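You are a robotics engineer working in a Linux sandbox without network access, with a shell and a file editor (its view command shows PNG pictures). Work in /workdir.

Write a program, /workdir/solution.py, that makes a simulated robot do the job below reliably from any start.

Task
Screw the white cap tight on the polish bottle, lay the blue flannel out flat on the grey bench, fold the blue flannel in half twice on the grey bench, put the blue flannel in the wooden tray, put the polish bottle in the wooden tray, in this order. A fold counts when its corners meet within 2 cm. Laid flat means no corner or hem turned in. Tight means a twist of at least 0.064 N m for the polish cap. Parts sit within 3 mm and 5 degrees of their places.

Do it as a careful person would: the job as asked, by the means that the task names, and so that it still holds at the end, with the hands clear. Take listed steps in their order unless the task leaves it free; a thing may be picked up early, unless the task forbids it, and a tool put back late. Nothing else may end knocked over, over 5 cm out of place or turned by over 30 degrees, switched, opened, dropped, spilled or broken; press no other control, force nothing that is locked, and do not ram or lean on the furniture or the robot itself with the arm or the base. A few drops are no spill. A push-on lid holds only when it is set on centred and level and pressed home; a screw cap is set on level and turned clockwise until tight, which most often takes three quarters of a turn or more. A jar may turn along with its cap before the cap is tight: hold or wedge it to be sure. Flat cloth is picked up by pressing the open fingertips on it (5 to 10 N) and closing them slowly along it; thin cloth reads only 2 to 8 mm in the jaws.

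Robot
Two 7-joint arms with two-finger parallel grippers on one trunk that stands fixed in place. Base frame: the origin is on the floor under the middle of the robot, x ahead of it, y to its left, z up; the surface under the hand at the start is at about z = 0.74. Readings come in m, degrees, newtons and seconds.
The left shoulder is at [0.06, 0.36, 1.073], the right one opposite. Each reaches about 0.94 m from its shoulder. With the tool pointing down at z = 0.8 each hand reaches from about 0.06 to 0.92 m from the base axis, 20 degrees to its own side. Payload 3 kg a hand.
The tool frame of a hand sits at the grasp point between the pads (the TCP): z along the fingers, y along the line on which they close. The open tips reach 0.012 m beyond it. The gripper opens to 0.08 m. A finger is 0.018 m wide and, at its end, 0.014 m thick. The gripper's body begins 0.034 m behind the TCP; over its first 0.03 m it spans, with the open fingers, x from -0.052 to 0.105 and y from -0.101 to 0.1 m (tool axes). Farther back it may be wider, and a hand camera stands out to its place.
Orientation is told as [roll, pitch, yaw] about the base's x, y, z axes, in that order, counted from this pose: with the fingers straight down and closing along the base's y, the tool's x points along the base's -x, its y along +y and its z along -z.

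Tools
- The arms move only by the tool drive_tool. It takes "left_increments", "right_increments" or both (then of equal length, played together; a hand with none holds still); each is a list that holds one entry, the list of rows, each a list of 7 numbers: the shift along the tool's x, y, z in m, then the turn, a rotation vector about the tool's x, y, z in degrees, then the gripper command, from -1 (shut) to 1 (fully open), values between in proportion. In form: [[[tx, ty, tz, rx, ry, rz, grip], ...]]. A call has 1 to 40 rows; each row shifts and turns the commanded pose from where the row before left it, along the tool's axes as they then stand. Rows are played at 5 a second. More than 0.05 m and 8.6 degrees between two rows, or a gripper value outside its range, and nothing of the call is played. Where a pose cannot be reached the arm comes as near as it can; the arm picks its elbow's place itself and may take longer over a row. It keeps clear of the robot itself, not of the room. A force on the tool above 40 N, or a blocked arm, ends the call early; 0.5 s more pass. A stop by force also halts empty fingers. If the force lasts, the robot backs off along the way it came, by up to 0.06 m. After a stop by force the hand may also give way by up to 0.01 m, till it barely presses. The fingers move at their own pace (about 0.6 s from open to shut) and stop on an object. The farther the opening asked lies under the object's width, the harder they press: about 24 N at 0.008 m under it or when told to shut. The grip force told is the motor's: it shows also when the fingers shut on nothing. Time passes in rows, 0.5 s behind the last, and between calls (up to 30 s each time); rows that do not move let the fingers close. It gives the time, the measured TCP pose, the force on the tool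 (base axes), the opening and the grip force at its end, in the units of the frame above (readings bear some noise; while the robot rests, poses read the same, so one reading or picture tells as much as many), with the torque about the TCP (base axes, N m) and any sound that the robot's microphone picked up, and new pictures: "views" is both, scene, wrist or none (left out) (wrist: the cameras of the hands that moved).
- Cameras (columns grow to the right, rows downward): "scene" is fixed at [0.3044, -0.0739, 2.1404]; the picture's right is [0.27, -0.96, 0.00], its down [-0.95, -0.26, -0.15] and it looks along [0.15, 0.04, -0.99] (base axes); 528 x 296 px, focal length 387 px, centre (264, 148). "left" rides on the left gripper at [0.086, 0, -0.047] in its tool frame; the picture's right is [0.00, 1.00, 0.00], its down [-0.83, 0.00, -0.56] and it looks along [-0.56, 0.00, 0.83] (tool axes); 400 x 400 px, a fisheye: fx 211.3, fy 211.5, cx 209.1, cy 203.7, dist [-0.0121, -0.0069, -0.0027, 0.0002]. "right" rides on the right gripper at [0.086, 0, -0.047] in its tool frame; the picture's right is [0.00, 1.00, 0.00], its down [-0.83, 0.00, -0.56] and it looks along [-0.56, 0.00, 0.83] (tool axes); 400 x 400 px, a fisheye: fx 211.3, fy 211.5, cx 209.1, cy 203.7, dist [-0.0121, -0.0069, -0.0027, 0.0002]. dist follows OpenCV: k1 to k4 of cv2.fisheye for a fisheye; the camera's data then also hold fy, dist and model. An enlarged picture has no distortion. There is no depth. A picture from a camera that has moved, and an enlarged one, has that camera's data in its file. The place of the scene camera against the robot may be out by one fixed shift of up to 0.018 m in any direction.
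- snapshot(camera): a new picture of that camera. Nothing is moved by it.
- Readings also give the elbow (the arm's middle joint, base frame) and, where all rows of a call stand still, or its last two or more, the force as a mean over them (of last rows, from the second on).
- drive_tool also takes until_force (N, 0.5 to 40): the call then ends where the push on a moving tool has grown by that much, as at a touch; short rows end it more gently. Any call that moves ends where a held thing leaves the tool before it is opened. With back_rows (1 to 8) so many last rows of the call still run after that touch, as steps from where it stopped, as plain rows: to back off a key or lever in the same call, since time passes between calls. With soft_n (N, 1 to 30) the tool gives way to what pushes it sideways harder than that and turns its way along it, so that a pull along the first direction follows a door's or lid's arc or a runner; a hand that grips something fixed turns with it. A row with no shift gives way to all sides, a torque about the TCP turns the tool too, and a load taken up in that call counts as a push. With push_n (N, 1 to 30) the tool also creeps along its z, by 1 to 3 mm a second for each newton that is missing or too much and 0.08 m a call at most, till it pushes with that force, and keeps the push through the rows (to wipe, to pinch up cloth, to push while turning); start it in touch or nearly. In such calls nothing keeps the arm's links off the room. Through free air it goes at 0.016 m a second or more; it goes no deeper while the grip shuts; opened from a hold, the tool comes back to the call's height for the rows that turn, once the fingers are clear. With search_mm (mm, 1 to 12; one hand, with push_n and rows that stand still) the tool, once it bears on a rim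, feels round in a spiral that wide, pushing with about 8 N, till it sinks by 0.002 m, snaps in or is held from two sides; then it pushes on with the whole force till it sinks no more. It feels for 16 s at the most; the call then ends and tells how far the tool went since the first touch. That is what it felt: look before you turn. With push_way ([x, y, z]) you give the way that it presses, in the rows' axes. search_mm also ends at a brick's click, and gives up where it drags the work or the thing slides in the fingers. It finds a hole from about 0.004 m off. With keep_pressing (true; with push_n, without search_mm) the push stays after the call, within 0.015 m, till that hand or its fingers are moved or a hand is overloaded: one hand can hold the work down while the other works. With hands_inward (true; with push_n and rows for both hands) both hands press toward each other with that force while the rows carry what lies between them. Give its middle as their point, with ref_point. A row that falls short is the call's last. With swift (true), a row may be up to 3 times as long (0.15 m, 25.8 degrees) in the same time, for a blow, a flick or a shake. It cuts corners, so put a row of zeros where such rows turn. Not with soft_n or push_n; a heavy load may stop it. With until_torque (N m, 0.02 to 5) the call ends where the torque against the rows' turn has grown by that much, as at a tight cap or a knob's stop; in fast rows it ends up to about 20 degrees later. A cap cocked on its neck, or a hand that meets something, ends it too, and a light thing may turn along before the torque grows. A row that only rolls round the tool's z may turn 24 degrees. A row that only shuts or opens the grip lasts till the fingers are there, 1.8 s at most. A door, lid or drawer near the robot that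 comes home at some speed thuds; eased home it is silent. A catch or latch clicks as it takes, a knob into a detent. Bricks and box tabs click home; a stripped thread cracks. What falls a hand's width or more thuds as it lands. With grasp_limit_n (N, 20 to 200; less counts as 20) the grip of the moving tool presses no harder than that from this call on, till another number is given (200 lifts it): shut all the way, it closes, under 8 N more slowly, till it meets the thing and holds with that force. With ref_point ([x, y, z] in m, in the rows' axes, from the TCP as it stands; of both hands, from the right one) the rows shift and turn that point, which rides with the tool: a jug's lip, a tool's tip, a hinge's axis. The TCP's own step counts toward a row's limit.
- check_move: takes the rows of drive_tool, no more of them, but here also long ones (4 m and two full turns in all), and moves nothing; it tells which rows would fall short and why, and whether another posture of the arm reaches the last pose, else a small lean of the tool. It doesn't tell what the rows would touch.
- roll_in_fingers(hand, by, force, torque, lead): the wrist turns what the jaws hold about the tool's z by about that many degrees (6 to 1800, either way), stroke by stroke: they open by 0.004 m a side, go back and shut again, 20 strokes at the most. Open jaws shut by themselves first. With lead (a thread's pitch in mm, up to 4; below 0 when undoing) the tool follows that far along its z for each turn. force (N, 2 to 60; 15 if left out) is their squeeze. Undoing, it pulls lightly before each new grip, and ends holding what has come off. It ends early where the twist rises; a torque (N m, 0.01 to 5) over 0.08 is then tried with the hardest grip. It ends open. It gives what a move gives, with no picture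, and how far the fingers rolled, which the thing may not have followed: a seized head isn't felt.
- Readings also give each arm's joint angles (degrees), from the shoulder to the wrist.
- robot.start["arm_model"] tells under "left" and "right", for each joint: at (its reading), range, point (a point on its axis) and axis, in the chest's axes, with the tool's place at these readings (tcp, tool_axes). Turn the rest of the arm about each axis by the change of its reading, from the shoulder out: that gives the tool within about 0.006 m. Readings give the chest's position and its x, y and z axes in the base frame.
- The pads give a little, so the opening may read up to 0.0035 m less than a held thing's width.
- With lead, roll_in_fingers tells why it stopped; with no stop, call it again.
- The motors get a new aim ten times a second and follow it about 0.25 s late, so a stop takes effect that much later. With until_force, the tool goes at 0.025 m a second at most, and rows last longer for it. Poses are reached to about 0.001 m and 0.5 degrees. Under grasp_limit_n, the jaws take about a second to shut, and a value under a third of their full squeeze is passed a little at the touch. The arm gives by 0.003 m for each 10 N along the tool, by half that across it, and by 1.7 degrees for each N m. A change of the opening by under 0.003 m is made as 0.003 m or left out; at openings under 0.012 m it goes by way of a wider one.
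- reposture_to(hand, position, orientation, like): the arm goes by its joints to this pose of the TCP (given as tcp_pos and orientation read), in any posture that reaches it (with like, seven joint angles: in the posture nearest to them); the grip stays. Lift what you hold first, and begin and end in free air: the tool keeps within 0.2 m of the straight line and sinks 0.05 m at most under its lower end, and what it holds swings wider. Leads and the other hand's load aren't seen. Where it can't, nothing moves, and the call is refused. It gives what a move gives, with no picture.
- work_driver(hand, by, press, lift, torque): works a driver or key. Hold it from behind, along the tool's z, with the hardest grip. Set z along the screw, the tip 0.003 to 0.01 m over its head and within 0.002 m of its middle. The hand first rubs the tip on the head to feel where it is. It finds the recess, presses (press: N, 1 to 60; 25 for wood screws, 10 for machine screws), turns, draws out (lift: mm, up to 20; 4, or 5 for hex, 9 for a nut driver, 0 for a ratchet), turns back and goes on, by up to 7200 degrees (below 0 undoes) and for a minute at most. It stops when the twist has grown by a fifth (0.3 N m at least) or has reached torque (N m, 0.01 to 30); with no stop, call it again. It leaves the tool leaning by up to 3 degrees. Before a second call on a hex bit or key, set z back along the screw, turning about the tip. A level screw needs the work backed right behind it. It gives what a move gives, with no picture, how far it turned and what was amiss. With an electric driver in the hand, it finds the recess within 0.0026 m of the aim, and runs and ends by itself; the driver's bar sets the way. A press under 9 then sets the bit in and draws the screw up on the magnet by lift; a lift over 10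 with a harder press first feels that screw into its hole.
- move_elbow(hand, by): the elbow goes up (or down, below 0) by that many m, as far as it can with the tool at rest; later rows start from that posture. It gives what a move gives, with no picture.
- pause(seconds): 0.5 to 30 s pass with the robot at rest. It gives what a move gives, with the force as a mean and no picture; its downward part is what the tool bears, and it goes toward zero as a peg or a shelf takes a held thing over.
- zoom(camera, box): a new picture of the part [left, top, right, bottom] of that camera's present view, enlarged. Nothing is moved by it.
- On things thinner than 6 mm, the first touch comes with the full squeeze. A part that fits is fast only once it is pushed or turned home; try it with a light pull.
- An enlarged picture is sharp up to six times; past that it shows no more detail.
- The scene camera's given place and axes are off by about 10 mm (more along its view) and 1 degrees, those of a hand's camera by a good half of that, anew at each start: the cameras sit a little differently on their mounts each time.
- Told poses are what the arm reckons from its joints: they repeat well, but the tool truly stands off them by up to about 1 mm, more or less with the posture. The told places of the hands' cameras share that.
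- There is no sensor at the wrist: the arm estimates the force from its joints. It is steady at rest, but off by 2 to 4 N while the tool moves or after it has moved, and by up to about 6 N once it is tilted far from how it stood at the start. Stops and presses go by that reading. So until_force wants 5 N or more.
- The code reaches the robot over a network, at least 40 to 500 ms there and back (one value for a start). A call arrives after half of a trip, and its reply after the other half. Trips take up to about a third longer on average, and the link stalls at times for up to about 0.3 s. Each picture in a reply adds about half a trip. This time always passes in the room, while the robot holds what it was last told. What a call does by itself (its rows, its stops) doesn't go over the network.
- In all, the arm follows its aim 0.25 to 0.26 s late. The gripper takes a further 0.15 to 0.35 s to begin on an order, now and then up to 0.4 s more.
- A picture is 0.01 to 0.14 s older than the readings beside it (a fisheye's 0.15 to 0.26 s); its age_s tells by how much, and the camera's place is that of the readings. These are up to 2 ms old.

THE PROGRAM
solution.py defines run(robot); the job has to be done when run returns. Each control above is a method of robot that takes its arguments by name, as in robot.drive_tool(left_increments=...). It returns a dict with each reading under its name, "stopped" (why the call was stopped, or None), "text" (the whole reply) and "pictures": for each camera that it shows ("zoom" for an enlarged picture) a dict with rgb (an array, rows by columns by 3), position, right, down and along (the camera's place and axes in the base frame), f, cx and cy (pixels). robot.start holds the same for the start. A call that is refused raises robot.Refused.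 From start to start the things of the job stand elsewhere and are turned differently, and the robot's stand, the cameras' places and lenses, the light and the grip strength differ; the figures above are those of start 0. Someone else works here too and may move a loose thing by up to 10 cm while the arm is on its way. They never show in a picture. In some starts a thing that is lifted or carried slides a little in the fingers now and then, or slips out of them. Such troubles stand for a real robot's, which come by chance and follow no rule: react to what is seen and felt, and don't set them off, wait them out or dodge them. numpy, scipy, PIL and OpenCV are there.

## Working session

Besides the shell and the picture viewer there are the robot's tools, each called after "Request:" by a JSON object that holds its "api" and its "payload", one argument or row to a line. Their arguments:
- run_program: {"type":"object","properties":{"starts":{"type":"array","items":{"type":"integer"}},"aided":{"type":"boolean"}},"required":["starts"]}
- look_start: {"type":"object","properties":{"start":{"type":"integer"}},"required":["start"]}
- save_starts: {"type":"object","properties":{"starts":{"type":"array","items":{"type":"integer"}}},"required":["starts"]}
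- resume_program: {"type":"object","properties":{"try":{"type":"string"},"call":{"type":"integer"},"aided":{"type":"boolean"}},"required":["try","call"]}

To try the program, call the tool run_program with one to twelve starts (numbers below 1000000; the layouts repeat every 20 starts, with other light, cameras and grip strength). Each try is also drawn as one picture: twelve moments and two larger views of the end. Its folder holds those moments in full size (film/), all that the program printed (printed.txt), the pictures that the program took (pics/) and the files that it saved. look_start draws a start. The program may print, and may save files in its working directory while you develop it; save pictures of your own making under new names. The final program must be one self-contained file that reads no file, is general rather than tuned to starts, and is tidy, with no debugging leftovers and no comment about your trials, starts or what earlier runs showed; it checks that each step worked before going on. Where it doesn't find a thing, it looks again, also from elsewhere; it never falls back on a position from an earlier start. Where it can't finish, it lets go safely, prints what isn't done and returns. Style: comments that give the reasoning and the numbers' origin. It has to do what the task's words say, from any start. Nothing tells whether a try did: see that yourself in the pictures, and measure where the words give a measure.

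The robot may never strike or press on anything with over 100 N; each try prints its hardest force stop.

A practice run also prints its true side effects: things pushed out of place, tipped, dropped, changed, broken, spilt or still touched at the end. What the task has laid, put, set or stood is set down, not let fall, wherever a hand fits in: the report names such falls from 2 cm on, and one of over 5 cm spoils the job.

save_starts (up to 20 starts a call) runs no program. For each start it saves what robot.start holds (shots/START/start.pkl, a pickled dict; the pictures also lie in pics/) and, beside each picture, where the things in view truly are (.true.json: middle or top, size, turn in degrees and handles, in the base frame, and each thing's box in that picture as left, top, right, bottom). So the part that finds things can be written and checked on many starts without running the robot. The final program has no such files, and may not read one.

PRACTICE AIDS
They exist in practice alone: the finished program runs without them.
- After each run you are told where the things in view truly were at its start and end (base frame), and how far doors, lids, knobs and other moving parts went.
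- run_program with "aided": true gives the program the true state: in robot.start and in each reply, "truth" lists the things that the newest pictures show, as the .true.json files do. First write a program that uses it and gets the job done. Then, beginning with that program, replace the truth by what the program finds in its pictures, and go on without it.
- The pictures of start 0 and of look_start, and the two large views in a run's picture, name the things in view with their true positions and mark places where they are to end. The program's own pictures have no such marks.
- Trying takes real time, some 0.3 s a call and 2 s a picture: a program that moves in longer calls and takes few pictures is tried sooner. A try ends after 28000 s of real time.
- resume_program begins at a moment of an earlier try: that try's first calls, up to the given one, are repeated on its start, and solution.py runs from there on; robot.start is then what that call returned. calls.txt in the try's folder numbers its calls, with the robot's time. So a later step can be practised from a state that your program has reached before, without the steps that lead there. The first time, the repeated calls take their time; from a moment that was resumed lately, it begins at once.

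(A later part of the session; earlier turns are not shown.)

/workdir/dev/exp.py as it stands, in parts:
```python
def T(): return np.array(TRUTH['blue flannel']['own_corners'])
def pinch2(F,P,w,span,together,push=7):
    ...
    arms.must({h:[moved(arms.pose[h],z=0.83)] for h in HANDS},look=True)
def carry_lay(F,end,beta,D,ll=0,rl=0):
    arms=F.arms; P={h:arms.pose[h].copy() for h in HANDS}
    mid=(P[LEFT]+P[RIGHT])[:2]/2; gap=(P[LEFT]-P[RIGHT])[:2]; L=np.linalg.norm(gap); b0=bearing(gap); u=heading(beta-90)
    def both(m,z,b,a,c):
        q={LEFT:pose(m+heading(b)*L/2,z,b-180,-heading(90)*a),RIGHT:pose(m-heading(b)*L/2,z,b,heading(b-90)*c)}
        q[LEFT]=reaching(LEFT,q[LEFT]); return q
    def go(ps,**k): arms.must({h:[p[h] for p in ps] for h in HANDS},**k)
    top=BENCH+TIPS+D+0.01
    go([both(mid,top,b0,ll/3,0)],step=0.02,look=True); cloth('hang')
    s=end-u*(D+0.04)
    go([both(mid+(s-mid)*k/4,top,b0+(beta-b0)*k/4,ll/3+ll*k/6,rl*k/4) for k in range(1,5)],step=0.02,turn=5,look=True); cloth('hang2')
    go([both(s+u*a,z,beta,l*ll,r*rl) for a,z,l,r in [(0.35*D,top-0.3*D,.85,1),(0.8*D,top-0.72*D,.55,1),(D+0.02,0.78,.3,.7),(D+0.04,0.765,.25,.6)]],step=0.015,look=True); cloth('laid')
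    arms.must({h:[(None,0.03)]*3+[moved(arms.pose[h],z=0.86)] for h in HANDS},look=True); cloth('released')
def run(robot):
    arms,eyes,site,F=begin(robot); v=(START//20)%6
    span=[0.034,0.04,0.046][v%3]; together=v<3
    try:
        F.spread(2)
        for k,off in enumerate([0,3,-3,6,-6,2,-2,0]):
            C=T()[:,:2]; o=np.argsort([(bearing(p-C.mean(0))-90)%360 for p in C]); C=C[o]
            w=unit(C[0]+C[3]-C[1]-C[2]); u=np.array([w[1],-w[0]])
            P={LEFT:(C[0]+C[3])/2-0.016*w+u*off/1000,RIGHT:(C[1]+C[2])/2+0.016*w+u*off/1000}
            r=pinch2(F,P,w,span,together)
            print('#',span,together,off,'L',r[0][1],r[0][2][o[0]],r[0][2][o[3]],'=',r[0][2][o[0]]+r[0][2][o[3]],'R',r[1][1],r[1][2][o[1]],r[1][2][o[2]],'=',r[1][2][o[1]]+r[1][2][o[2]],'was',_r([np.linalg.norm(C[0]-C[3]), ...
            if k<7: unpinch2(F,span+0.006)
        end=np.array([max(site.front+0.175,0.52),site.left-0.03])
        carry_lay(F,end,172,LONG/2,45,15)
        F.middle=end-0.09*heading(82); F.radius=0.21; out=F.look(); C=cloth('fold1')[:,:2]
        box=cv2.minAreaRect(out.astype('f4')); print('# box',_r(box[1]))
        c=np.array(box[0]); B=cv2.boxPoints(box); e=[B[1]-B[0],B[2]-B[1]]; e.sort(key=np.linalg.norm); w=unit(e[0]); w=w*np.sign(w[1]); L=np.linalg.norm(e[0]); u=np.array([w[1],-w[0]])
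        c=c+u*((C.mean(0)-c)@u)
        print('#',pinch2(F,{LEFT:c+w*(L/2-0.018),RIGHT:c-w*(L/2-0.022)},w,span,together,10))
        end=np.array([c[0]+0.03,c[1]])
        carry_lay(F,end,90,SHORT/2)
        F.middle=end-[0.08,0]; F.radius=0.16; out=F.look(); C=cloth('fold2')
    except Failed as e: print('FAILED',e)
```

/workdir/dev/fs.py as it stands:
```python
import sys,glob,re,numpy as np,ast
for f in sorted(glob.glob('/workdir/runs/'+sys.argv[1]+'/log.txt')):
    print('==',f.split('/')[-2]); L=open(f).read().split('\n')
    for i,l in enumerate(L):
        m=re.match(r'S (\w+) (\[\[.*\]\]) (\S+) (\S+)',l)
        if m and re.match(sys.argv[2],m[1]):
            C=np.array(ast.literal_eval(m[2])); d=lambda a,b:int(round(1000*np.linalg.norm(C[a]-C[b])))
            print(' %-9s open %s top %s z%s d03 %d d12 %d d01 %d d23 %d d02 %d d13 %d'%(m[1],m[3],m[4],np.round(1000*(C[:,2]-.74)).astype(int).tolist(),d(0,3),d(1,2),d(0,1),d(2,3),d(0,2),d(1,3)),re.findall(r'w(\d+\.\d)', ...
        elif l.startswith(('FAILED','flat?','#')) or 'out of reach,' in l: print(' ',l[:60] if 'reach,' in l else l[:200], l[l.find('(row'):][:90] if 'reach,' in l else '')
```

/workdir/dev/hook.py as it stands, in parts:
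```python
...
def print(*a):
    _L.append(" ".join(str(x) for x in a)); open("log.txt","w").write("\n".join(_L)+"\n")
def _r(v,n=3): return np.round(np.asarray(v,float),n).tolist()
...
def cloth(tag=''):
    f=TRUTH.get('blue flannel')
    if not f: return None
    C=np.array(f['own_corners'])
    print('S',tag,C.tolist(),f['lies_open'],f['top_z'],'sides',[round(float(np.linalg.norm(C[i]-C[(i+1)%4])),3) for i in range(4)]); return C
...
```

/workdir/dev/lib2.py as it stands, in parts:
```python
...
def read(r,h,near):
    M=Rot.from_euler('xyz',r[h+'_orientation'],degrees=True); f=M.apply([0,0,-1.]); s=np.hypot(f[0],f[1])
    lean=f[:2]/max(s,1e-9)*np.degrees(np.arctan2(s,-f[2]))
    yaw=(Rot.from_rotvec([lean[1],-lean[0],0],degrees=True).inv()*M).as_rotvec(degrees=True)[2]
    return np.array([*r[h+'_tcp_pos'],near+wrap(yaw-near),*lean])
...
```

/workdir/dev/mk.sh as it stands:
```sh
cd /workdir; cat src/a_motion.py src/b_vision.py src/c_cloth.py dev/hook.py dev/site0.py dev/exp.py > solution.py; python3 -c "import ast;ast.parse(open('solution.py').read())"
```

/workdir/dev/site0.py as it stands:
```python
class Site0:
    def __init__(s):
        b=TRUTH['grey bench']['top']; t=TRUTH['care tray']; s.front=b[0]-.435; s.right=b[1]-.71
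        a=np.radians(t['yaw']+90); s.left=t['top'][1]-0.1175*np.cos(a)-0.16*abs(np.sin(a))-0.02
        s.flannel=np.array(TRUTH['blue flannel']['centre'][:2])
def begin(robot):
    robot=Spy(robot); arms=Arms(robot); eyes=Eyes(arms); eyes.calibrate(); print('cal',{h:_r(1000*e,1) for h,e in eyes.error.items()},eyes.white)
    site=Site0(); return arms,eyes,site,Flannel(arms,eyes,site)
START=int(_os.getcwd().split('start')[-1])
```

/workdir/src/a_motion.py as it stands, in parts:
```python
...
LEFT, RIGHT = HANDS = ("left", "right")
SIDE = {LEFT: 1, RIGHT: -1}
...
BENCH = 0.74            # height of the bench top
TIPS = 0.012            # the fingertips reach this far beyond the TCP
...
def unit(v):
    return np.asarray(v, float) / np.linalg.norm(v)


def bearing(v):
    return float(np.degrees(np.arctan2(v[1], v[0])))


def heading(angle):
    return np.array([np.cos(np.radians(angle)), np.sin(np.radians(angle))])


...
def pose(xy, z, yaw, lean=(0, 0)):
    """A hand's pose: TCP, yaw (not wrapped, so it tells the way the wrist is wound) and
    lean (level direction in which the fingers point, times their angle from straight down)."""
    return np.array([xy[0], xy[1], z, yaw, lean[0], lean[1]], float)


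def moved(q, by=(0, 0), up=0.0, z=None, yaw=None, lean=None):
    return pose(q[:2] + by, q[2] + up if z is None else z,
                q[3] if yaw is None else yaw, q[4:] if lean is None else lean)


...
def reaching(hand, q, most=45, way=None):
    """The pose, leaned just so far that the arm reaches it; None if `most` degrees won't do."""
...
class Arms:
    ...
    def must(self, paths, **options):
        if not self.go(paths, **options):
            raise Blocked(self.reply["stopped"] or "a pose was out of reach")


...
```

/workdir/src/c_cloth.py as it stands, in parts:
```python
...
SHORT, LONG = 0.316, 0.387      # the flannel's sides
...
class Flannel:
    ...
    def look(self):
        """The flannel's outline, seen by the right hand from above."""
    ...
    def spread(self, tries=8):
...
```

Request:
{"api": "run_program", "payload": {
  "starts": [14,34,54,74,94,114],
  "aided": true
}}

```text
start 14: the program ran to its end; ended at 343 s after 124 calls; force stops 0; side effects: none; picture: runs/025_start14/film.png
truly, at the start (base frame, m): polish bottle middle [0.339, -0.012, 0.792], turned -171.0 degrees; polish cap middle [0.35, 0.172, 0.748], turned 135.0 degrees; blue flannel middle [0.538, -0.293, 0.763], its own corners [[0.432, -0.298, 0.742], [0.521, -0.297, 0.741], [0.703, -0.276, 0.741], [0.468, -0.177, 0.741]], 30% lying open; grey bench top [0.695, 0.168, 0.74], turned -90.0 degrees; care tray top [0.559, 0.051, 0.745], turned -82.0 degrees; wooden tray middle [0.559, 0.051, 0.752], turned -82.0 degrees; black power plug middle [0.463, 0.238, 0.745], turned -170.0 degrees; white power plug middle [0.413, 0.231, 0.745], turned -168.0 degrees; orange patch plug middle [0.363, 0.272, 0.746], turned -160.0 degrees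; white power lead middle [0.413, 0.34, 0.742]; black power lead middle [0.463, 0.39, 0.742]; orange patch lead middle [0.363, 0.375, 0.743]; blue patch plug middle [0.313, 0.355, 0.746], turned -162.0 degrees
truly, at the end (base frame, m): polish bottle middle [0.339, -0.012, 0.792], turned -171.0 degrees; polish cap middle [0.35, 0.172, 0.748], turned 135.0 degrees; blue flannel middle [0.466, -0.192, 0.752], its own corners [[0.406, -0.33, 0.741], [0.435, -0.321, 0.741], [0.456, -0.252, 0.741], [0.362, -0.193, 0.741]], 30% lying open; grey bench top [0.695, 0.168, 0.74], turned -90.0 degrees; care tray top [0.559, 0.051, 0.745], turned -82.0 degrees; orange patch plug middle [0.363, 0.272, 0.746], turned -160.0 degrees; white power plug middle [0.413, 0.231, 0.745], turned -168.0 degrees; black power lead middle [0.463, 0.39, 0.742]; pedalboard middle [0.606, 0.535, 0.78], turned -90.0 degrees; wooden tray middle [0.559, 0.051, 0.752], turned -82.0 degrees

start 34: the program ran to its end; ended at 370 s after 124 calls; force stops 0; side effects: none; picture: runs/025_start34/film.png
truly, at the start (base frame, m): polish bottle middle [0.339, -0.012, 0.792], turned -171.0 degrees; polish cap middle [0.35, 0.171, 0.748], turned 135.0 degrees; blue flannel middle [0.538, -0.293, 0.763], its own corners [[0.432, -0.298, 0.742], [0.521, -0.297, 0.741], [0.703, -0.276, 0.741], [0.468, -0.177, 0.741]], 30% lying open; grey bench top [0.695, 0.168, 0.74], turned -90.0 degrees; care tray top [0.559, 0.051, 0.745], turned -82.0 degrees; wooden tray middle [0.559, 0.051, 0.752], turned -82.0 degrees; black power plug middle [0.463, 0.238, 0.745], turned -170.0 degrees; white power plug middle [0.413, 0.231, 0.745], turned -168.0 degrees; black power lead middle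 [0.463, 0.39, 0.742]; white power lead middle [0.413, 0.34, 0.742]; wiring chart middle [0.834, 0.535, 0.948], turned -90.0 degrees; orange patch plug middle [0.363, 0.272, 0.746], turned -160.0 degrees; pedalboard middle [0.606, 0.535, 0.78], turned -90.0 degrees; orange patch lead middle [0.363, 0.375, 0.743]; white power plug middle [0.413, 0.449, 0.745], turned -167.0 degrees
truly, at the end (base frame, m): polish bottle middle [0.339, -0.012, 0.792], turned -171.0 degrees; polish cap middle [0.35, 0.171, 0.748], turned 135.0 degrees; blue flannel middle [0.47, -0.2, 0.748], its own corners [[0.411, -0.335, 0.742], [0.412, -0.318, 0.741], [0.387, -0.266, 0.748], [0.355, -0.212, 0.747]], 32% lying open; grey bench top [0.695, 0.168, 0.74], turned -90.0 degrees; care tray top [0.559, 0.051, 0.745], turned -82.0 degrees; orange patch plug middle [0.363, 0.272, 0.746], turned -160.0 degrees; white power lead middle [0.413, 0.34, 0.742]; orange patch lead middle [0.363, 0.375, 0.743]; black power lead middle [0.463, 0.39, 0.742]; pedalboard middle [0.606, 0.535, 0.78], turned -90.0 degrees; wooden tray middle [0.559, 0.051, 0.752], turned -82.0 degrees

start 54: the program ran to its end; ended at 355 s after 124 calls; force stops 0; side effects: none; picture: runs/025_start54/film.png
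truly, at the start (base frame, m): polish bottle middle [0.339, -0.012, 0.792], turned -171.0 degrees; polish cap middle [0.35, 0.172, 0.748], turned 135.0 degrees; blue flannel middle [0.538, -0.293, 0.763], its own corners [[0.432, -0.298, 0.742], [0.521, -0.297, 0.741], [0.703, -0.276, 0.741], [0.468, -0.177, 0.741]], 30% lying open; grey bench top [0.695, 0.168, 0.74], turned -90.0 degrees; care tray top [0.559, 0.051, 0.745], turned -82.0 degrees; wooden tray middle [0.559, 0.051, 0.752], turned -82.0 degrees; black power plug middle [0.463, 0.238, 0.745], turned -170.0 degrees; white power plug middle [0.413, 0.231, 0.745], turned -168.0 degrees; white power lead middle [0.413, 0.34, 0.742]; black power lead middle [0.463, 0.39, 0.742]; orange patch plug middle [0.363, 0.272, 0.746], turned -160.0 degrees
truly, at the end (base frame, m): polish bottle middle [0.339, -0.012, 0.792], turned -171.0 degrees; polish cap middle [0.35, 0.172, 0.748], turned 135.0 degrees; blue flannel middle [0.462, -0.185, 0.751], its own corners [[0.411, -0.293, 0.742], [0.434, -0.321, 0.741], [0.489, -0.1, 0.741], [0.366, -0.229, 0.741]], 32% lying open; grey bench top [0.695, 0.168, 0.74], turned -90.0 degrees; care tray top [0.559, 0.051, 0.745], turned -82.0 degrees; orange patch plug middle [0.363, 0.272, 0.746], turned -160.0 degrees; white power lead middle [0.413, 0.34, 0.742]; blue patch plug middle [0.313, 0.355, 0.746], turned -162.0 degrees; black power lead middle [0.463, 0.39, 0.742]; pedalboard middle [0.606, 0.535, 0.78], turned -90.0 degrees; wooden tray middle [0.559, 0.051, 0.752], turned -82.0 degrees; black power lead middle [0.413, 0.68, 0.742]; orange patch lead middle [0.363, 0.695, 0.743]

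start 74: the program ran to its end; ended at 430 s after 133 calls; force stops 0; side effects: none; picture: runs/025_start74/film.png
truly, at the start (base frame, m): polish bottle middle [0.339, -0.012, 0.792], turned -171.0 degrees; polish cap middle [0.35, 0.172, 0.748], turned 135.0 degrees; blue flannel middle [0.538, -0.293, 0.763], its own corners [[0.432, -0.298, 0.742], [0.521, -0.297, 0.741], [0.703, -0.276, 0.741], [0.468, -0.177, 0.741]], 30% lying open; grey bench top [0.695, 0.168, 0.74], turned -90.0 degrees; care tray top [0.559, 0.051, 0.745], turned -82.0 degrees; black power plug middle [0.463, 0.238, 0.745], turned -170.0 degrees; white power plug middle [0.413, 0.231, 0.745], turned -168.0 degrees; white power lead middle [0.413, 0.34, 0.742]; orange patch plug middle [0.363, 0.272, 0.746], turned -160.0 degrees; black power lead middle [0.463, 0.39, 0.742]; wooden tray middle [0.559, 0.051, 0.752], turned -82.0 degrees; orange patch lead middle [0.363, 0.375, 0.743]; blue patch plug middle [0.313, 0.355, 0.746], turned -162.0 degrees; white power plug middle [0.413, 0.449, 0.745], turned -167.0 degrees; orange patch plug middle [0.363, 0.478, 0.746], turned -160.0 degrees; pedalboard middle [0.606, 0.535, 0.78], turned -90.0 degrees
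truly, at the end (base frame, m): polish bottle middle [0.339, -0.012, 0.792], turned -171.0 degrees; polish cap middle [0.35, 0.172, 0.748], turned 135.0 degrees; blue flannel middle [0.436, -0.154, 0.759], its own corners [[0.358, -0.196, 0.742], [0.491, -0.16, 0.741], [0.444, -0.103, 0.741], [0.397, -0.172, 0.741]], 18% lying open; grey bench top [0.695, 0.168, 0.74], turned -90.0 degrees; care tray top [0.559, 0.051, 0.745], turned -82.0 degrees; orange patch plug middle [0.363, 0.272, 0.746], turned -160.0 degrees; white power lead middle [0.413, 0.34, 0.742]; orange patch lead middle [0.363, 0.375, 0.743]; blue patch plug middle [0.313, 0.355, 0.746], turned -162.0 degrees; black power lead middle [0.463, 0.39, 0.742]; pedalboard middle [0.606, 0.535, 0.78], turned -90.0 degrees; wooden tray middle [0.559, 0.051, 0.752], turned -82.0 degrees

start 94: the program ran to its end; ended at 337 s after 133 calls; force stops 0; side effects: none; picture: runs/025_start94/film.png
truly, at the start (base frame, m): polish bottle middle [0.339, -0.012, 0.792], turned -171.0 degrees; polish cap middle [0.35, 0.172, 0.748], turned 135.0 degrees; blue flannel middle [0.538, -0.293, 0.763], its own corners [[0.432, -0.298, 0.742], [0.521, -0.297, 0.741], [0.703, -0.276, 0.741], [0.468, -0.177, 0.741]], 30% lying open; grey bench top [0.695, 0.168, 0.74], turned -90.0 degrees; care tray top [0.559, 0.051, 0.745], turned -82.0 degrees; wooden tray middle [0.559, 0.051, 0.752], turned -82.0 degrees; black power plug middle [0.463, 0.238, 0.745], turned -170.0 degrees; white power plug middle [0.413, 0.231, 0.745], turned -168.0 degrees; orange patch plug middle [0.363, 0.272, 0.746], turned -160.0 degrees; white power lead middle [0.413, 0.34, 0.742]; black power lead middle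 [0.463, 0.39, 0.742]; orange patch lead middle [0.363, 0.375, 0.743]; blue patch plug middle [0.313, 0.355, 0.746], turned -162.0 degrees
truly, at the end (base frame, m): polish bottle middle [0.339, -0.012, 0.792], turned -171.0 degrees; polish cap middle [0.35, 0.172, 0.748], turned 135.0 degrees; blue flannel middle [0.471, -0.199, 0.749], its own corners [[0.401, -0.318, 0.743], [0.413, -0.305, 0.741], [0.421, -0.232, 0.741], [0.363, -0.173, 0.743]], 29% lying open; grey bench top [0.695, 0.168, 0.74], turned -90.0 degrees; care tray top [0.559, 0.051, 0.745], turned -82.0 degrees; orange patch plug middle [0.363, 0.272, 0.746], turned -160.0 degrees; blue patch plug middle [0.313, 0.355, 0.746], turned -162.0 degrees; black power lead middle [0.463, 0.39, 0.742]; orange patch plug middle [0.363, 0.592, 0.746], turned -160.0 degrees; pedalboard middle [0.606, 0.535, 0.78], turned -90.0 degrees; wooden tray middle [0.559, 0.051, 0.752], turned -82.0 degrees; black power lead middle [0.413, 0.68, 0.742]; orange patch lead middle [0.363, 0.695, 0.743]

start 114: the program ran to its end; ended at 393 s after 128 calls; force stops 0; side effects: care flannel is still touched; picture: runs/025_start114/film.png
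truly, at the start (base frame, m): polish bottle middle [0.339, -0.012, 0.792], turned -171.0 degrees; polish cap middle [0.35, 0.172, 0.748], turned 135.0 degrees; blue flannel middle [0.538, -0.293, 0.763], its own corners [[0.432, -0.298, 0.742], [0.521, -0.297, 0.741], [0.703, -0.276, 0.741], [0.468, -0.177, 0.741]], 30% lying open; grey bench top [0.695, 0.168, 0.74], turned -90.0 degrees; care tray top [0.559, 0.051, 0.745], turned -82.0 degrees; wooden tray middle [0.559, 0.051, 0.752], turned -82.0 degrees; black power plug middle [0.463, 0.238, 0.745], turned -170.0 degrees; white power plug middle [0.413, 0.231, 0.745], turned -168.0 degrees; white power lead middle [0.413, 0.34, 0.742]; orange patch plug middle [0.363, 0.272, 0.746], turned -160.0 degrees; black power lead middle [0.463, 0.39, 0.742]; orange patch lead middle [0.363, 0.375, 0.743]
truly, at the end (base frame, m): polish bottle middle [0.339, -0.012, 0.792], turned -171.0 degrees; polish cap middle [0.35, 0.172, 0.748], turned 135.0 degrees; blue flannel middle [0.357, -0.181, 0.826], its own corners [[0.35, -0.303, 0.764], [0.36, -0.296, 0.767], [0.44, -0.22, 0.741], [0.337, -0.185, 0.741]], 14% lying open; grey bench top [0.695, 0.168, 0.74], turned -90.0 degrees; care tray top [0.559, 0.051, 0.745], turned -82.0 degrees; wooden tray middle [0.559, 0.051, 0.752], turned -82.0 degrees
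```

```bash
cd /workdir; python3 dev/fs.py '025*' 'hang$|fold'; python3 dev/keeps.py 6 300 look '025*@2:'
```

```text
== 025_start114
  flat? 0.294 [(0.095, 3.8), (0.094, 2.3), (0.005, 0.4), (0.048, 3.1)] 
  flat? 0.993 [(0.004, 0.5), (0.008, 0.8), (0.002, 0.8), (0.01, 0.4)] 
  # 0.046 False 0 L 0.0026 -178 178 = 0 R 0.0026 -174 177 = 3 was [0.393, 0.393] 
  # 0.046 False 3 L 0.0026 -179 174 = -5 R 0.0026 -177 175 = -2 was [0.387, 0.382] 
  # 0.046 False -3 L 0.0029 -176 180 = 4 R 0.0026 -174 179 = 5 was [0.387, 0.381] 
  # 0.046 False 6 L 0.0026 -181 173 = -8 R 0.0026 -176 175 = -1 was [0.385, 0.377] 
  # 0.046 False -6 L 0.0026 -174 179 = 5 R 0.0026 -174 179 = 5 was [0.379, 0.376] 
  # 0.046 False 2 L 0.0026 -180 178 = -2 R 0.0026 -176 175 = -1 was [0.386, 0.383] 
  # 0.046 False -2 L 0.0026 -176 178 = 2 R 0.0026 -174 178 = 4 was [0.385, 0.379] 
  # 0.046 False 0 L 0.0026 -177 178 = 1 R 0.0026 -174 177 = 3 was [0.386, 0.379] 
 hang      open 0.06 top 0.962 z[24, 21, 21, 29] d03 9 d12 11 d01 310 d23 314 d02 317 d13 307 ['2.6', '2.6']
 fold1     open 0.51 top 0.757 z[2, 1, 1, 1] d03 10 d12 12 d01 314 d23 317 d02 322 d13 309 ['30.4']
  # box [0.2, 0.322] 
  # [('l', 0.0032, [-143, 136, 157, -149]), ('r', 0.0026, [-143, 137, 157, -148])] 
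 hang      open 0.17 top 0.927 z[25, 27, 1, 1] d03 116 d12 82 d01 33 d23 140 d02 106 d13 132 ['3.2', '2.6']
  128 carry_lay:690 t392+3.3(23) l[0.348, -0.141, 0.92][0, 0,  (row 12: the arm would meet the other arm; short by 0.008 m and 0.0 degrees)
  FAILED a pose was out of reach 
== 025_start14
  flat? 0.293 [(0.095, 4.0), (0.095, 2.7), (0.005, 0.4), (0.048, 3.2)] 
  flat? 0.992 [(0.001, 0.4), (0.008, 0.9), (0.003, 0.9), (0.01, 0.4)] 
  # 0.034 True 0 L 0.0022 -180 182 = 2 R 0.0022 -180 179 = -1 was [0.395, 0.393] 
  # 0.034 True 3 L 0.0018 -183 179 = -4 R 0.0015 -181 175 = -6 was [0.386, 0.38] 
  # 0.034 True -3 L 0.0021 -183 179 = -4 R 0.002 -179 173 = -6 was [0.378, 0.358] 
  # 0.034 True 6 L 0.0 -194 171 = -23 R 0.0027 -173 173 = 0 was [0.372, 0.357] 
  # 0.034 True -6 L 0.0018 -186 178 = -8 R 0.002 -163 192 = 29 was [0.369, 0.365] 
  # 0.034 True 2 L 0.0027 -171 162 = -9 R 0.0024 -179 178 = -1 was [0.369, 0.378] 
  # 0.034 True -2 L 0.0021 -148 166 = 18 R 0.0024 -175 175 = 0 was [0.33, 0.368] 
  # 0.034 True 0 L 0.002 -166 159 = -7 R 0.0025 -174 178 = 4 was [0.322, 0.374] 
 hang      open 0.07 top 0.959 z[10, 23, 22, 49] d03 39 d12 10 d01 308 d23 308 d02 302 d13 314 ['2.0', '2.5']
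 fold1     open 0.51 top 0.759 z[1, 1, 1, 1] d03 36 d12 10 d01 314 d23 317 d02 310 d13 322 ['29.5']
  # box [0.205, 0.32] 
  # [('l', 0.0024, [-138, 150, 151, -150]), ('r', 0.0022, [-139, 149, 150, -151])] 
 hang      open 0.16 top 0.921 z[24, 33, 1, 1] d03 105 d12 74 d01 31 d23 130 d02 98 d13 114 ['2.4', '2.2']
 fold2     open 0.3 top 0.778 z[1, 1, 1, 1] d03 144 d12 72 d01 30 d23 111 d02 93 d13 147 ['30.4']
== 025_start34
  flat? 0.295 [(0.096, 3.4), (0.095, 2.8), (0.005, 0.5), (0.05, 2.5)] 
  flat? 1.005 [(0.003, 0.7), (0.006, 0.8), (0.002, 0.8), (0.006, 0.6)] 
  # 0.04 True 0 L 0.0024 -180 181 = 1 R 0.0024 -176 181 = 5 was [0.395, 0.395] 
  # 0.04 True 3 L 0.0024 -180 176 = -4 R 0.0024 -179 177 = -2 was [0.386, 0.383] 
  # 0.04 True -3 L 0.0024 -175 181 = 6 R 0.0024 -174 180 = 6 was [0.386, 0.383] 
  # 0.04 True 6 L 0.0024 -182 175 = -7 R 0.0024 -180 174 = -6 was [0.385, 0.383] 
  # 0.04 True -6 L 0.0024 -155 186 = 31 R 0.0022 -176 180 = 4 was [0.385, 0.384] 
  # 0.04 True 2 L 0.0024 -182 158 = -24 R 0.0024 -177 179 = 2 was [0.352, 0.382] 
  # 0.04 True -2 L 0.0024 -181 162 = -19 R 0.0024 -173 181 = 8 was [0.357, 0.381] 
  # 0.04 True 0 L 0.0026 -183 162 = -21 R 0.0024 -174 180 = 6 was [0.357, 0.384] 
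 hang      open 0.08 top 0.963 z[10, 23, 22, 46] d03 36 d12 15 d01 308 d23 299 d02 295 d13 312 ['2.6', '2.4']
 fold1     open 0.55 top 0.758 z[1, 1, 1, 1] d03 52 d12 20 d01 315 d23 318 d02 303 d13 332 ['30.5']
  # box [0.215, 0.329] 
  # [('l', 0.0029, [-129, 130, 128, -162]), ('r', 0.0024, [-128, 131, 129, -161])] 
 hang      open 0.12 top 0.921 z[40, 30, 1, 1] d03 126 d12 61 d01 23 d23 68 d02 76 d13 119 ['2.9', '2.4']
 fold2     open 0.32 top 0.771 z[2, 1, 8, 7] d03 135 d12 58 d01 17 d23 63 d02 73 d13 121 ['30.5']
== 025_start54
  flat? 0.292 [(0.096, 3.6), (0.094, 2.7), (0.005, 0.4), (0.048, 2.7)] 
  flat? 0.991 [(0.001, 0.7), (0.008, 0.9), (0.003, 0.7), (0.01, 0.6)] 
  # 0.046 True 0 L 0.0027 -176 179 = 3 R 0.0027 -174 180 = 6 was [0.393, 0.394] 
  # 0.046 True 3 L 0.0025 -178 177 = -1 R 0.0025 -180 175 = -5 was [0.385, 0.386] 
  # 0.046 True -3 L 0.0027 -176 180 = 4 R 0.0029 -174 181 = 7 was [0.385, 0.388] 
  # 0.046 True 6 L 0.0027 -180 178 = -2 R 0.0023 -184 155 = -29 was [0.387, 0.387] 
  # 0.046 True -6 L 0.0027 -162 190 = 28 R 0.0029 -158 187 = 29 was [0.374, 0.361] 
  # 0.046 True 2 L 0.0023 -165 167 = 2 R 0.0025 -174 180 = 6 was [0.369, 0.367] 
  # 0.046 True -2 L 0.0025 -161 178 = 17 R 0.0025 -173 181 = 8 was [0.346, 0.379] 
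  # 0.046 True 0 L 0.0029 -162 182 = 20 R 0.0029 -174 179 = 5 was [0.354, 0.378] 
 hang      open 0.07 top 0.963 z[45, 21, 22, 16] d03 42 d12 28 d01 308 d23 309 d02 335 d13 283 ['2.9', '2.9']
 fold1     open 0.53 top 0.757 z[4, 1, 2, 1] d03 42 d12 34 d01 315 d23 316 d02 345 d13 285 ['30.0']
  # box [0.21, 0.342] 
  # [('l', 0.004, [-156, 123, 165, -138]), ('r', 0.0023, [-156, 124, 166, -138])] 
 hang      open 0.18 top 0.921 z[10, 42, 2, 1] d03 55 d12 143 d01 52 d23 164 d02 144 d13 104 ['2.1', '2.3']
 fold2     open 0.32 top 0.788 z[2, 1, 1, 1] d03 78 d12 228 d01 36 d23 178 d02 208 d13 114 ['30.4']
== 025_start74
  flat? 0.294 [(0.097, 3.3), (0.095, 3.1), (0.005, 0.4), (0.048, 2.8)] 
  flat? 0.989 [(0.004, 0.9), (0.009, 1.2), (0.003, 1.0), (0.01, 0.6)] 
  # 0.034 False 0 L 0.0022 -180 182 = 2 R 0.0024 -178 180 = 2 was [0.392, 0.393] 
  # 0.034 False 3 L 0.0018 -164 178 = 14 R 0.0024 -180 180 = 0 was [0.357, 0.384] 
  # 0.034 False -3 L 0.0026 -160 180 = 20 R 0.0 -186 193 = 7 was [0.352, 0.376] 
  # 0.034 False 6 L 0.0022 -174 174 = 0 R 0.0064 -166 183 = 17 was [0.355, 0.391] 
  # 0.034 False -6 L 0.0028 -169 187 = 18 R 0.0018 -157 175 = 18 was [0.359, 0.337] 
  # 0.034 False 2 L 0.0028 -180 176 = -4 R 0.0024 -171 136 = -35 was [0.363, 0.332] 
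  # 0.034 False -2 L 0.0024 -177 176 = -1 R 0.0022 -136 160 = 24 was [0.377, 0.308] 
  # 0.034 False 0 L 0.0022 -179 178 = -1 R 0.003 -155 143 = -12 was [0.37, 0.308] 
 hang      open 0.11 top 0.962 z[26, 1, 57, 27] d03 19 d12 86 d01 273 d23 309 d02 323 d13 257 ['2.2', '3.0']
 fold1     open 0.58 top 0.759 z[2, 1, 2, 1] d03 54 d12 97 d01 316 d23 314 d02 368 d13 263 ['30.0']
  # box [0.23, 0.355] 
  # [('l', 0.0022, [-180, 125, 171, -134]), ('r', 0.0, [-177, 129, 174, -130])] 
 hang      open 0.23 top 0.92 z[1, 1, 1, 1] d03 48 d12 76 d01 224 d23 156 d02 185 d13 184 ['2.2', '0.0']
 fold2     open 0.18 top 0.789 z[2, 1, 1, 1] d03 46 d12 74 d01 138 d23 83 d02 127 d13 95 ['30.0']
== 025_start94
  flat? 0.293 [(0.095, 3.6), (0.095, 1.6), (0.005, 0.5), (0.048, 2.8)] 
  flat? 0.992 [(0.004, 0.4), (0.008, 0.8), (0.002, 0.8), (0.009, 0.4)] 
  # 0.04 False 0 L 0.0024 -178 181 = 3 R 0.0024 -175 179 = 4 was [0.394, 0.392] 
  # 0.04 False 3 L 0.0024 -181 175 = -6 R 0.0024 -178 176 = -2 was [0.386, 0.379] 
  # 0.04 False -3 L 0.0024 -175 181 = 6 R 0.0024 -175 179 = 4 was [0.386, 0.38] 
  # 0.04 False 6 L 0.0027 -181 174 = -7 R 0.0024 -182 145 = -37 was [0.386, 0.38] 
  # 0.04 False -6 L 0.0027 -164 189 = 25 R 0.0024 -157 182 = 25 was [0.366, 0.35] 
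  # 0.04 False 2 L 0.0024 -166 169 = 3 R 0.0016 -159 181 = 22 was [0.365, 0.359] 
  # 0.04 False -2 L 0.003 -143 176 = 33 R 0.0024 -172 136 = -36 was [0.352, 0.333] 
  # 0.04 False 0 L 0.0027 -165 162 = -3 R 0.0027 -159 159 = 0 was [0.324, 0.318] 
 hang      open 0.11 top 0.963 z[28, 25, 22, 32] d03 21 d12 18 d01 309 d23 313 d02 319 d13 304 ['2.7', '2.7']
 fold1     open 0.5 top 0.761 z[2, 3, 1, 1] d03 11 d12 12 d01 315 d23 318 d02 326 d13 307 ['29.7']
  # box [0.201, 0.324] 
  # [('l', 0.0024, [-144, 137, 157, -148]), ('r', 0.0024, [-143, 138, 158, -147])] 
 hang      open 0.13 top 0.924 z[25, 28, 1, 1] d03 72 d12 71 d01 44 d23 90 d02 103 d13 87 ['2.4', '2.4']
 fold2     open 0.29 top 0.773 z[3, 1, 1, 3] d03 150 d12 73 d01 18 d23 83 d02 88 d13 141 ['30.5']
```

View /workdir/dev/m.png

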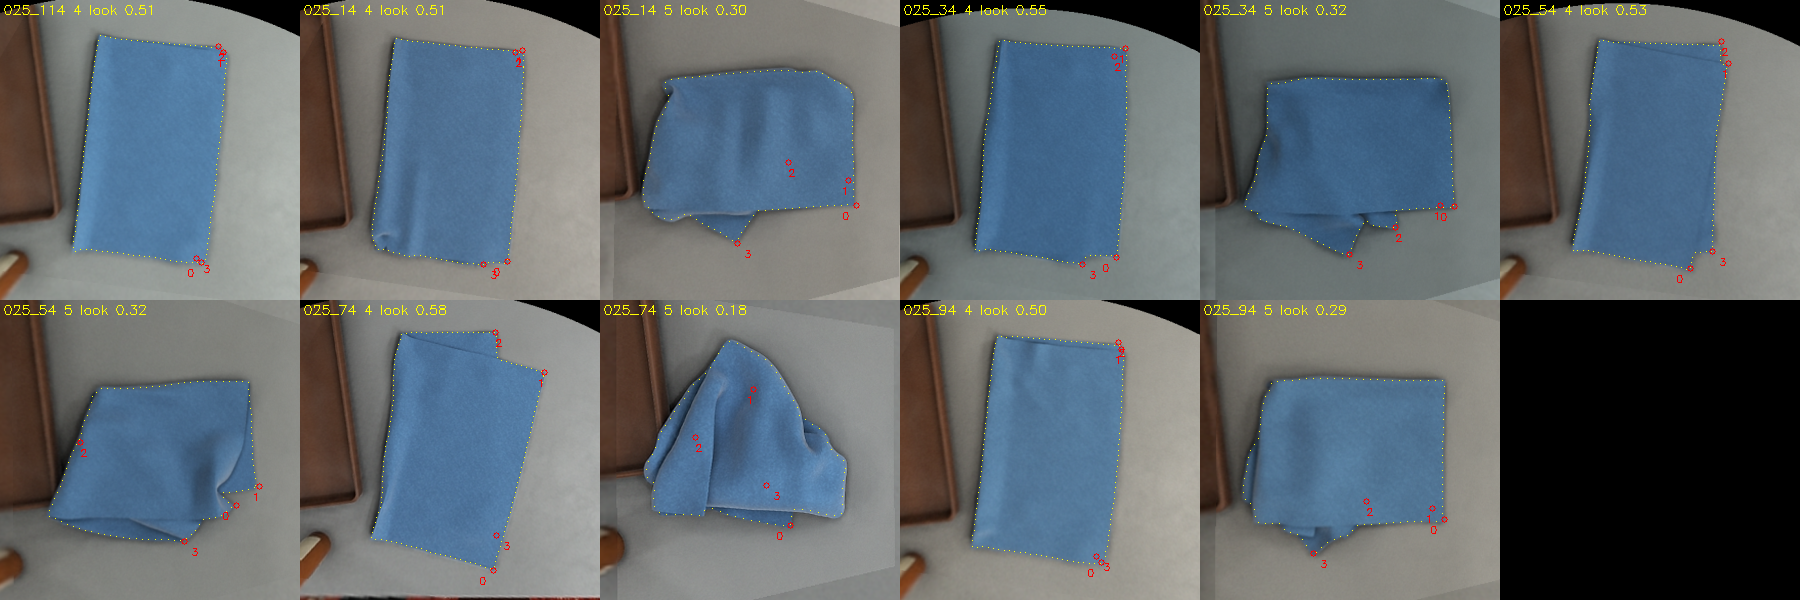

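```bash
cd /workdir && python3 - <<'EOF'
s=open('dev/exp.py').read()
head=s[:s.index('def carry_lay')]
open('dev/exp.py','w').write(head+'''
def carry_lay(F,end,beta,D,ll=0,rl=0):
    arms=F.arms; P={h:arms.pose[h].copy() for h in HANDS}
    mid=(P[LEFT]+P[RIGHT])[:2]/2; gap=(P[LEFT]-P[RIGHT])[:2]; L=np.linalg.norm(gap); b0=bearing(gap); u=heading(beta-90)
    def both(m,z,b,a,c):
        q={LEFT:pose(m+heading(b)*L/2,z,P[LEFT][3]+b-b0,-heading(90)*a),RIGHT:pose(m-heading(b)*L/2,z,P[RIGHT][3]+b-b0,heading(90)*c)}
        q[LEFT]=reaching(LEFT,q[LEFT]); return q
    def go(ps,**k): arms.must({h:[p[h] for p in ps] for h in HANDS},**k)
    top=BENCH+TIPS+D+0.01
    go([both(mid,top,b0,min(ll,15),rl)],step=0.025,look=True); cloth('hang')
    s=end-u*(D+0.04)
    go([both(mid+(s-mid)*k/4,top,b0+(beta-b0)*k/4,min(ll,15)+(ll-min(ll,15))*k/4,rl) for k in range(1,5)],step=0.025,turn=6)
    go([both(s+u*a,z,beta,max(l*ll,min(ll,10)),r*rl) for a,z,l,r in [(0.35*D,top-0.3*D,.85,1),(0.8*D,top-0.72*D,.55,1),(D+0.02,0.78,.3,.7),(D+0.04,0.765,.25,.6)]],step=0.018)
    arms.must({h:[(None,0.03)]*3+[moved(arms.pose[h],z=0.86)] for h in HANDS})
def along(F,h,edge,inw,span,push,inset,fast=False,lean=0):
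    arms=F.arms; q=pose(edge+inw*inset,0.767,bearing(inw*-SIDE[h])-180*(h==LEFT),inw*lean)
    arms.must({h:[(moved(arms.pose[h],z=max(arms.pose[h][2],0.84)),span),moved(q,z=0.84),moved(q,z=0.785),q]})
    arms.go({h:[moved(q,z=0.748)]},step=0.002,until_force=5); n=1 if fast else int(span/0.004)
    arms.go({h:[None]*3+[(None,span*(1-k/n)) for k in range(n+1)]},push_n=push)
    arms.must({h:[moved(arms.pose[h],up=0.012,lean=inw*12)]},look=True); cloth('along')
def scoop(F,h,edge,inw,yaw,o,lean,by,push=7):
    arms=F.arms; sn=np.sin(np.radians(lean)); z=BENCH+TIPS+(o/2+0.014)*sn
    q=pose(edge+inw*(o/2-0.005-0.012*sn),z+0.012,yaw,inw*lean)
    arms.must({h:[(moved(arms.pose[h],z=max(arms.pose[h][2],0.84)),o),moved(q,z=0.84),moved(q,z=z+0.03),q]},look=True)
    arms.go({h:[moved(q,z=z-0.008)]},step=0.002,until_force=5); n=int(o/0.004); p=arms.pose[h]
    arms.go({h:[None]*2+[(moved(p,inw*by*k/n,up=-o/2*sn*k/n),o*(1-k/n)) for k in range(n+1)]},push_n=push,look=True)
    arms.must({h:[moved(arms.pose[h],up=0.012)]},look=True); cloth('scoop')
def rect(out):
    box=cv2.minAreaRect(out.astype('f4')); print('# box',_r(box[1])); c=np.array(box[0]); B=cv2.boxPoints(box); e=[B[1]-B[0],B[2]-B[1]]; e.sort(key=lambda v:abs(unit(v)[0])); w=unit(e[0]); w=w*np.sign(w[1]); return c,w,np.array([w[1],-w[0]])
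def hit(out,c,d):
    r=out-c; k=np.abs(r@[d[1],-d[0]])<0.02; k&=r@d>0; return c+d*np.median(r[k]@d)
def run(robot):
    arms,eyes,site,F=begin(robot); v=(START//20)%12
    try:
        F.spread(2)
        C=T()[:,:2]; o=np.argsort([(bearing(p-C.mean(0))-90)%360 for p in C]); C=C[o]
        w=unit(C[0]+C[3]-C[1]-C[2]); u=np.array([w[1],-w[0]])
        pinch2(F,{LEFT:(C[0]+C[3])/2-0.016*w,RIGHT:(C[1]+C[2])/2+0.016*w},w,0.046,False)
        end=np.array([max(site.front+0.175,0.56),site.left-0.03])
        carry_lay(F,end,172,LONG/2,45,15)
        F.middle=end-0.09*heading(82); F.radius=0.21; out=F.look(); C=cloth('fold1')[:,:2]
        c,w,u=rect(out); c=c+u*((C.mean(0)-c)@u); R=hit(out,c,-w); L=hit(out,c,w)
        if v<7:
            a=[(.06,10,.012),(.08,10,.012),(.08,20,.012),(.06,20,.025),(.08,5,.025),(.06,10,.004),(.08,10,.012,True)][v]
            along(F,RIGHT,R,w,*a); along(F,LEFT,L,-w,*a)
        elif v<11:
            scoop(F,RIGHT,R,w,bearing(u),*[(.05,5,0),(.05,10,0),(.04,10,.01),(.05,18,0)][v-7])
            arms.must({RIGHT:[moved(arms.pose[RIGHT],lean=w*18)]}); along(F,LEFT,L,-w,.046,10,.008)
        else:
            q=pose(R+w*0.016,0.767,bearing(w)); arms.must({RIGHT:[(moved(q,z=0.86),0.046),moved(q,z=0.785),q]}); arms.go({RIGHT:[moved(q,z=0.748)]},step=0.002,until_force=5)
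            arms.go({RIGHT:[moved(arms.pose[RIGHT],w*0.012)]},step=0.003,push_n=4,look=True); cloth('pushed')
            along(F,RIGHT,R,w,.046,10,.008,False,8); along(F,LEFT,L,-w,.046,10,.008)
        end=np.array([c[0]+0.04,c[1]])
        carry_lay(F,end,90,SHORT/2,12,15)
        F.middle=end-[0.08,0]; F.radius=0.16; out=F.look(); C=cloth('fold2')
        if np.linalg.norm(C[:,None]-C[None],axis=-1).max()>0.06: return
        c,w,u=rect(out); o,lean,by=[(.06,5,0),(.06,10,0),(.05,8,.01)][v%3]
        for h in (RIGHT,LEFT):
            scoop(F,h,hit(out,c+SIDE[h]*w*0.07,u),-u,bearing(w)-180*(h==LEFT),o,lean,by)
        carry_lay(F,end,90,SHORT/2,12,12); out=F.look(); C=cloth('fold3')
    except Failed as e: print('FAILED',e)
''')
EOF
sh dev/mk.sh
```

```text
(no output)
```

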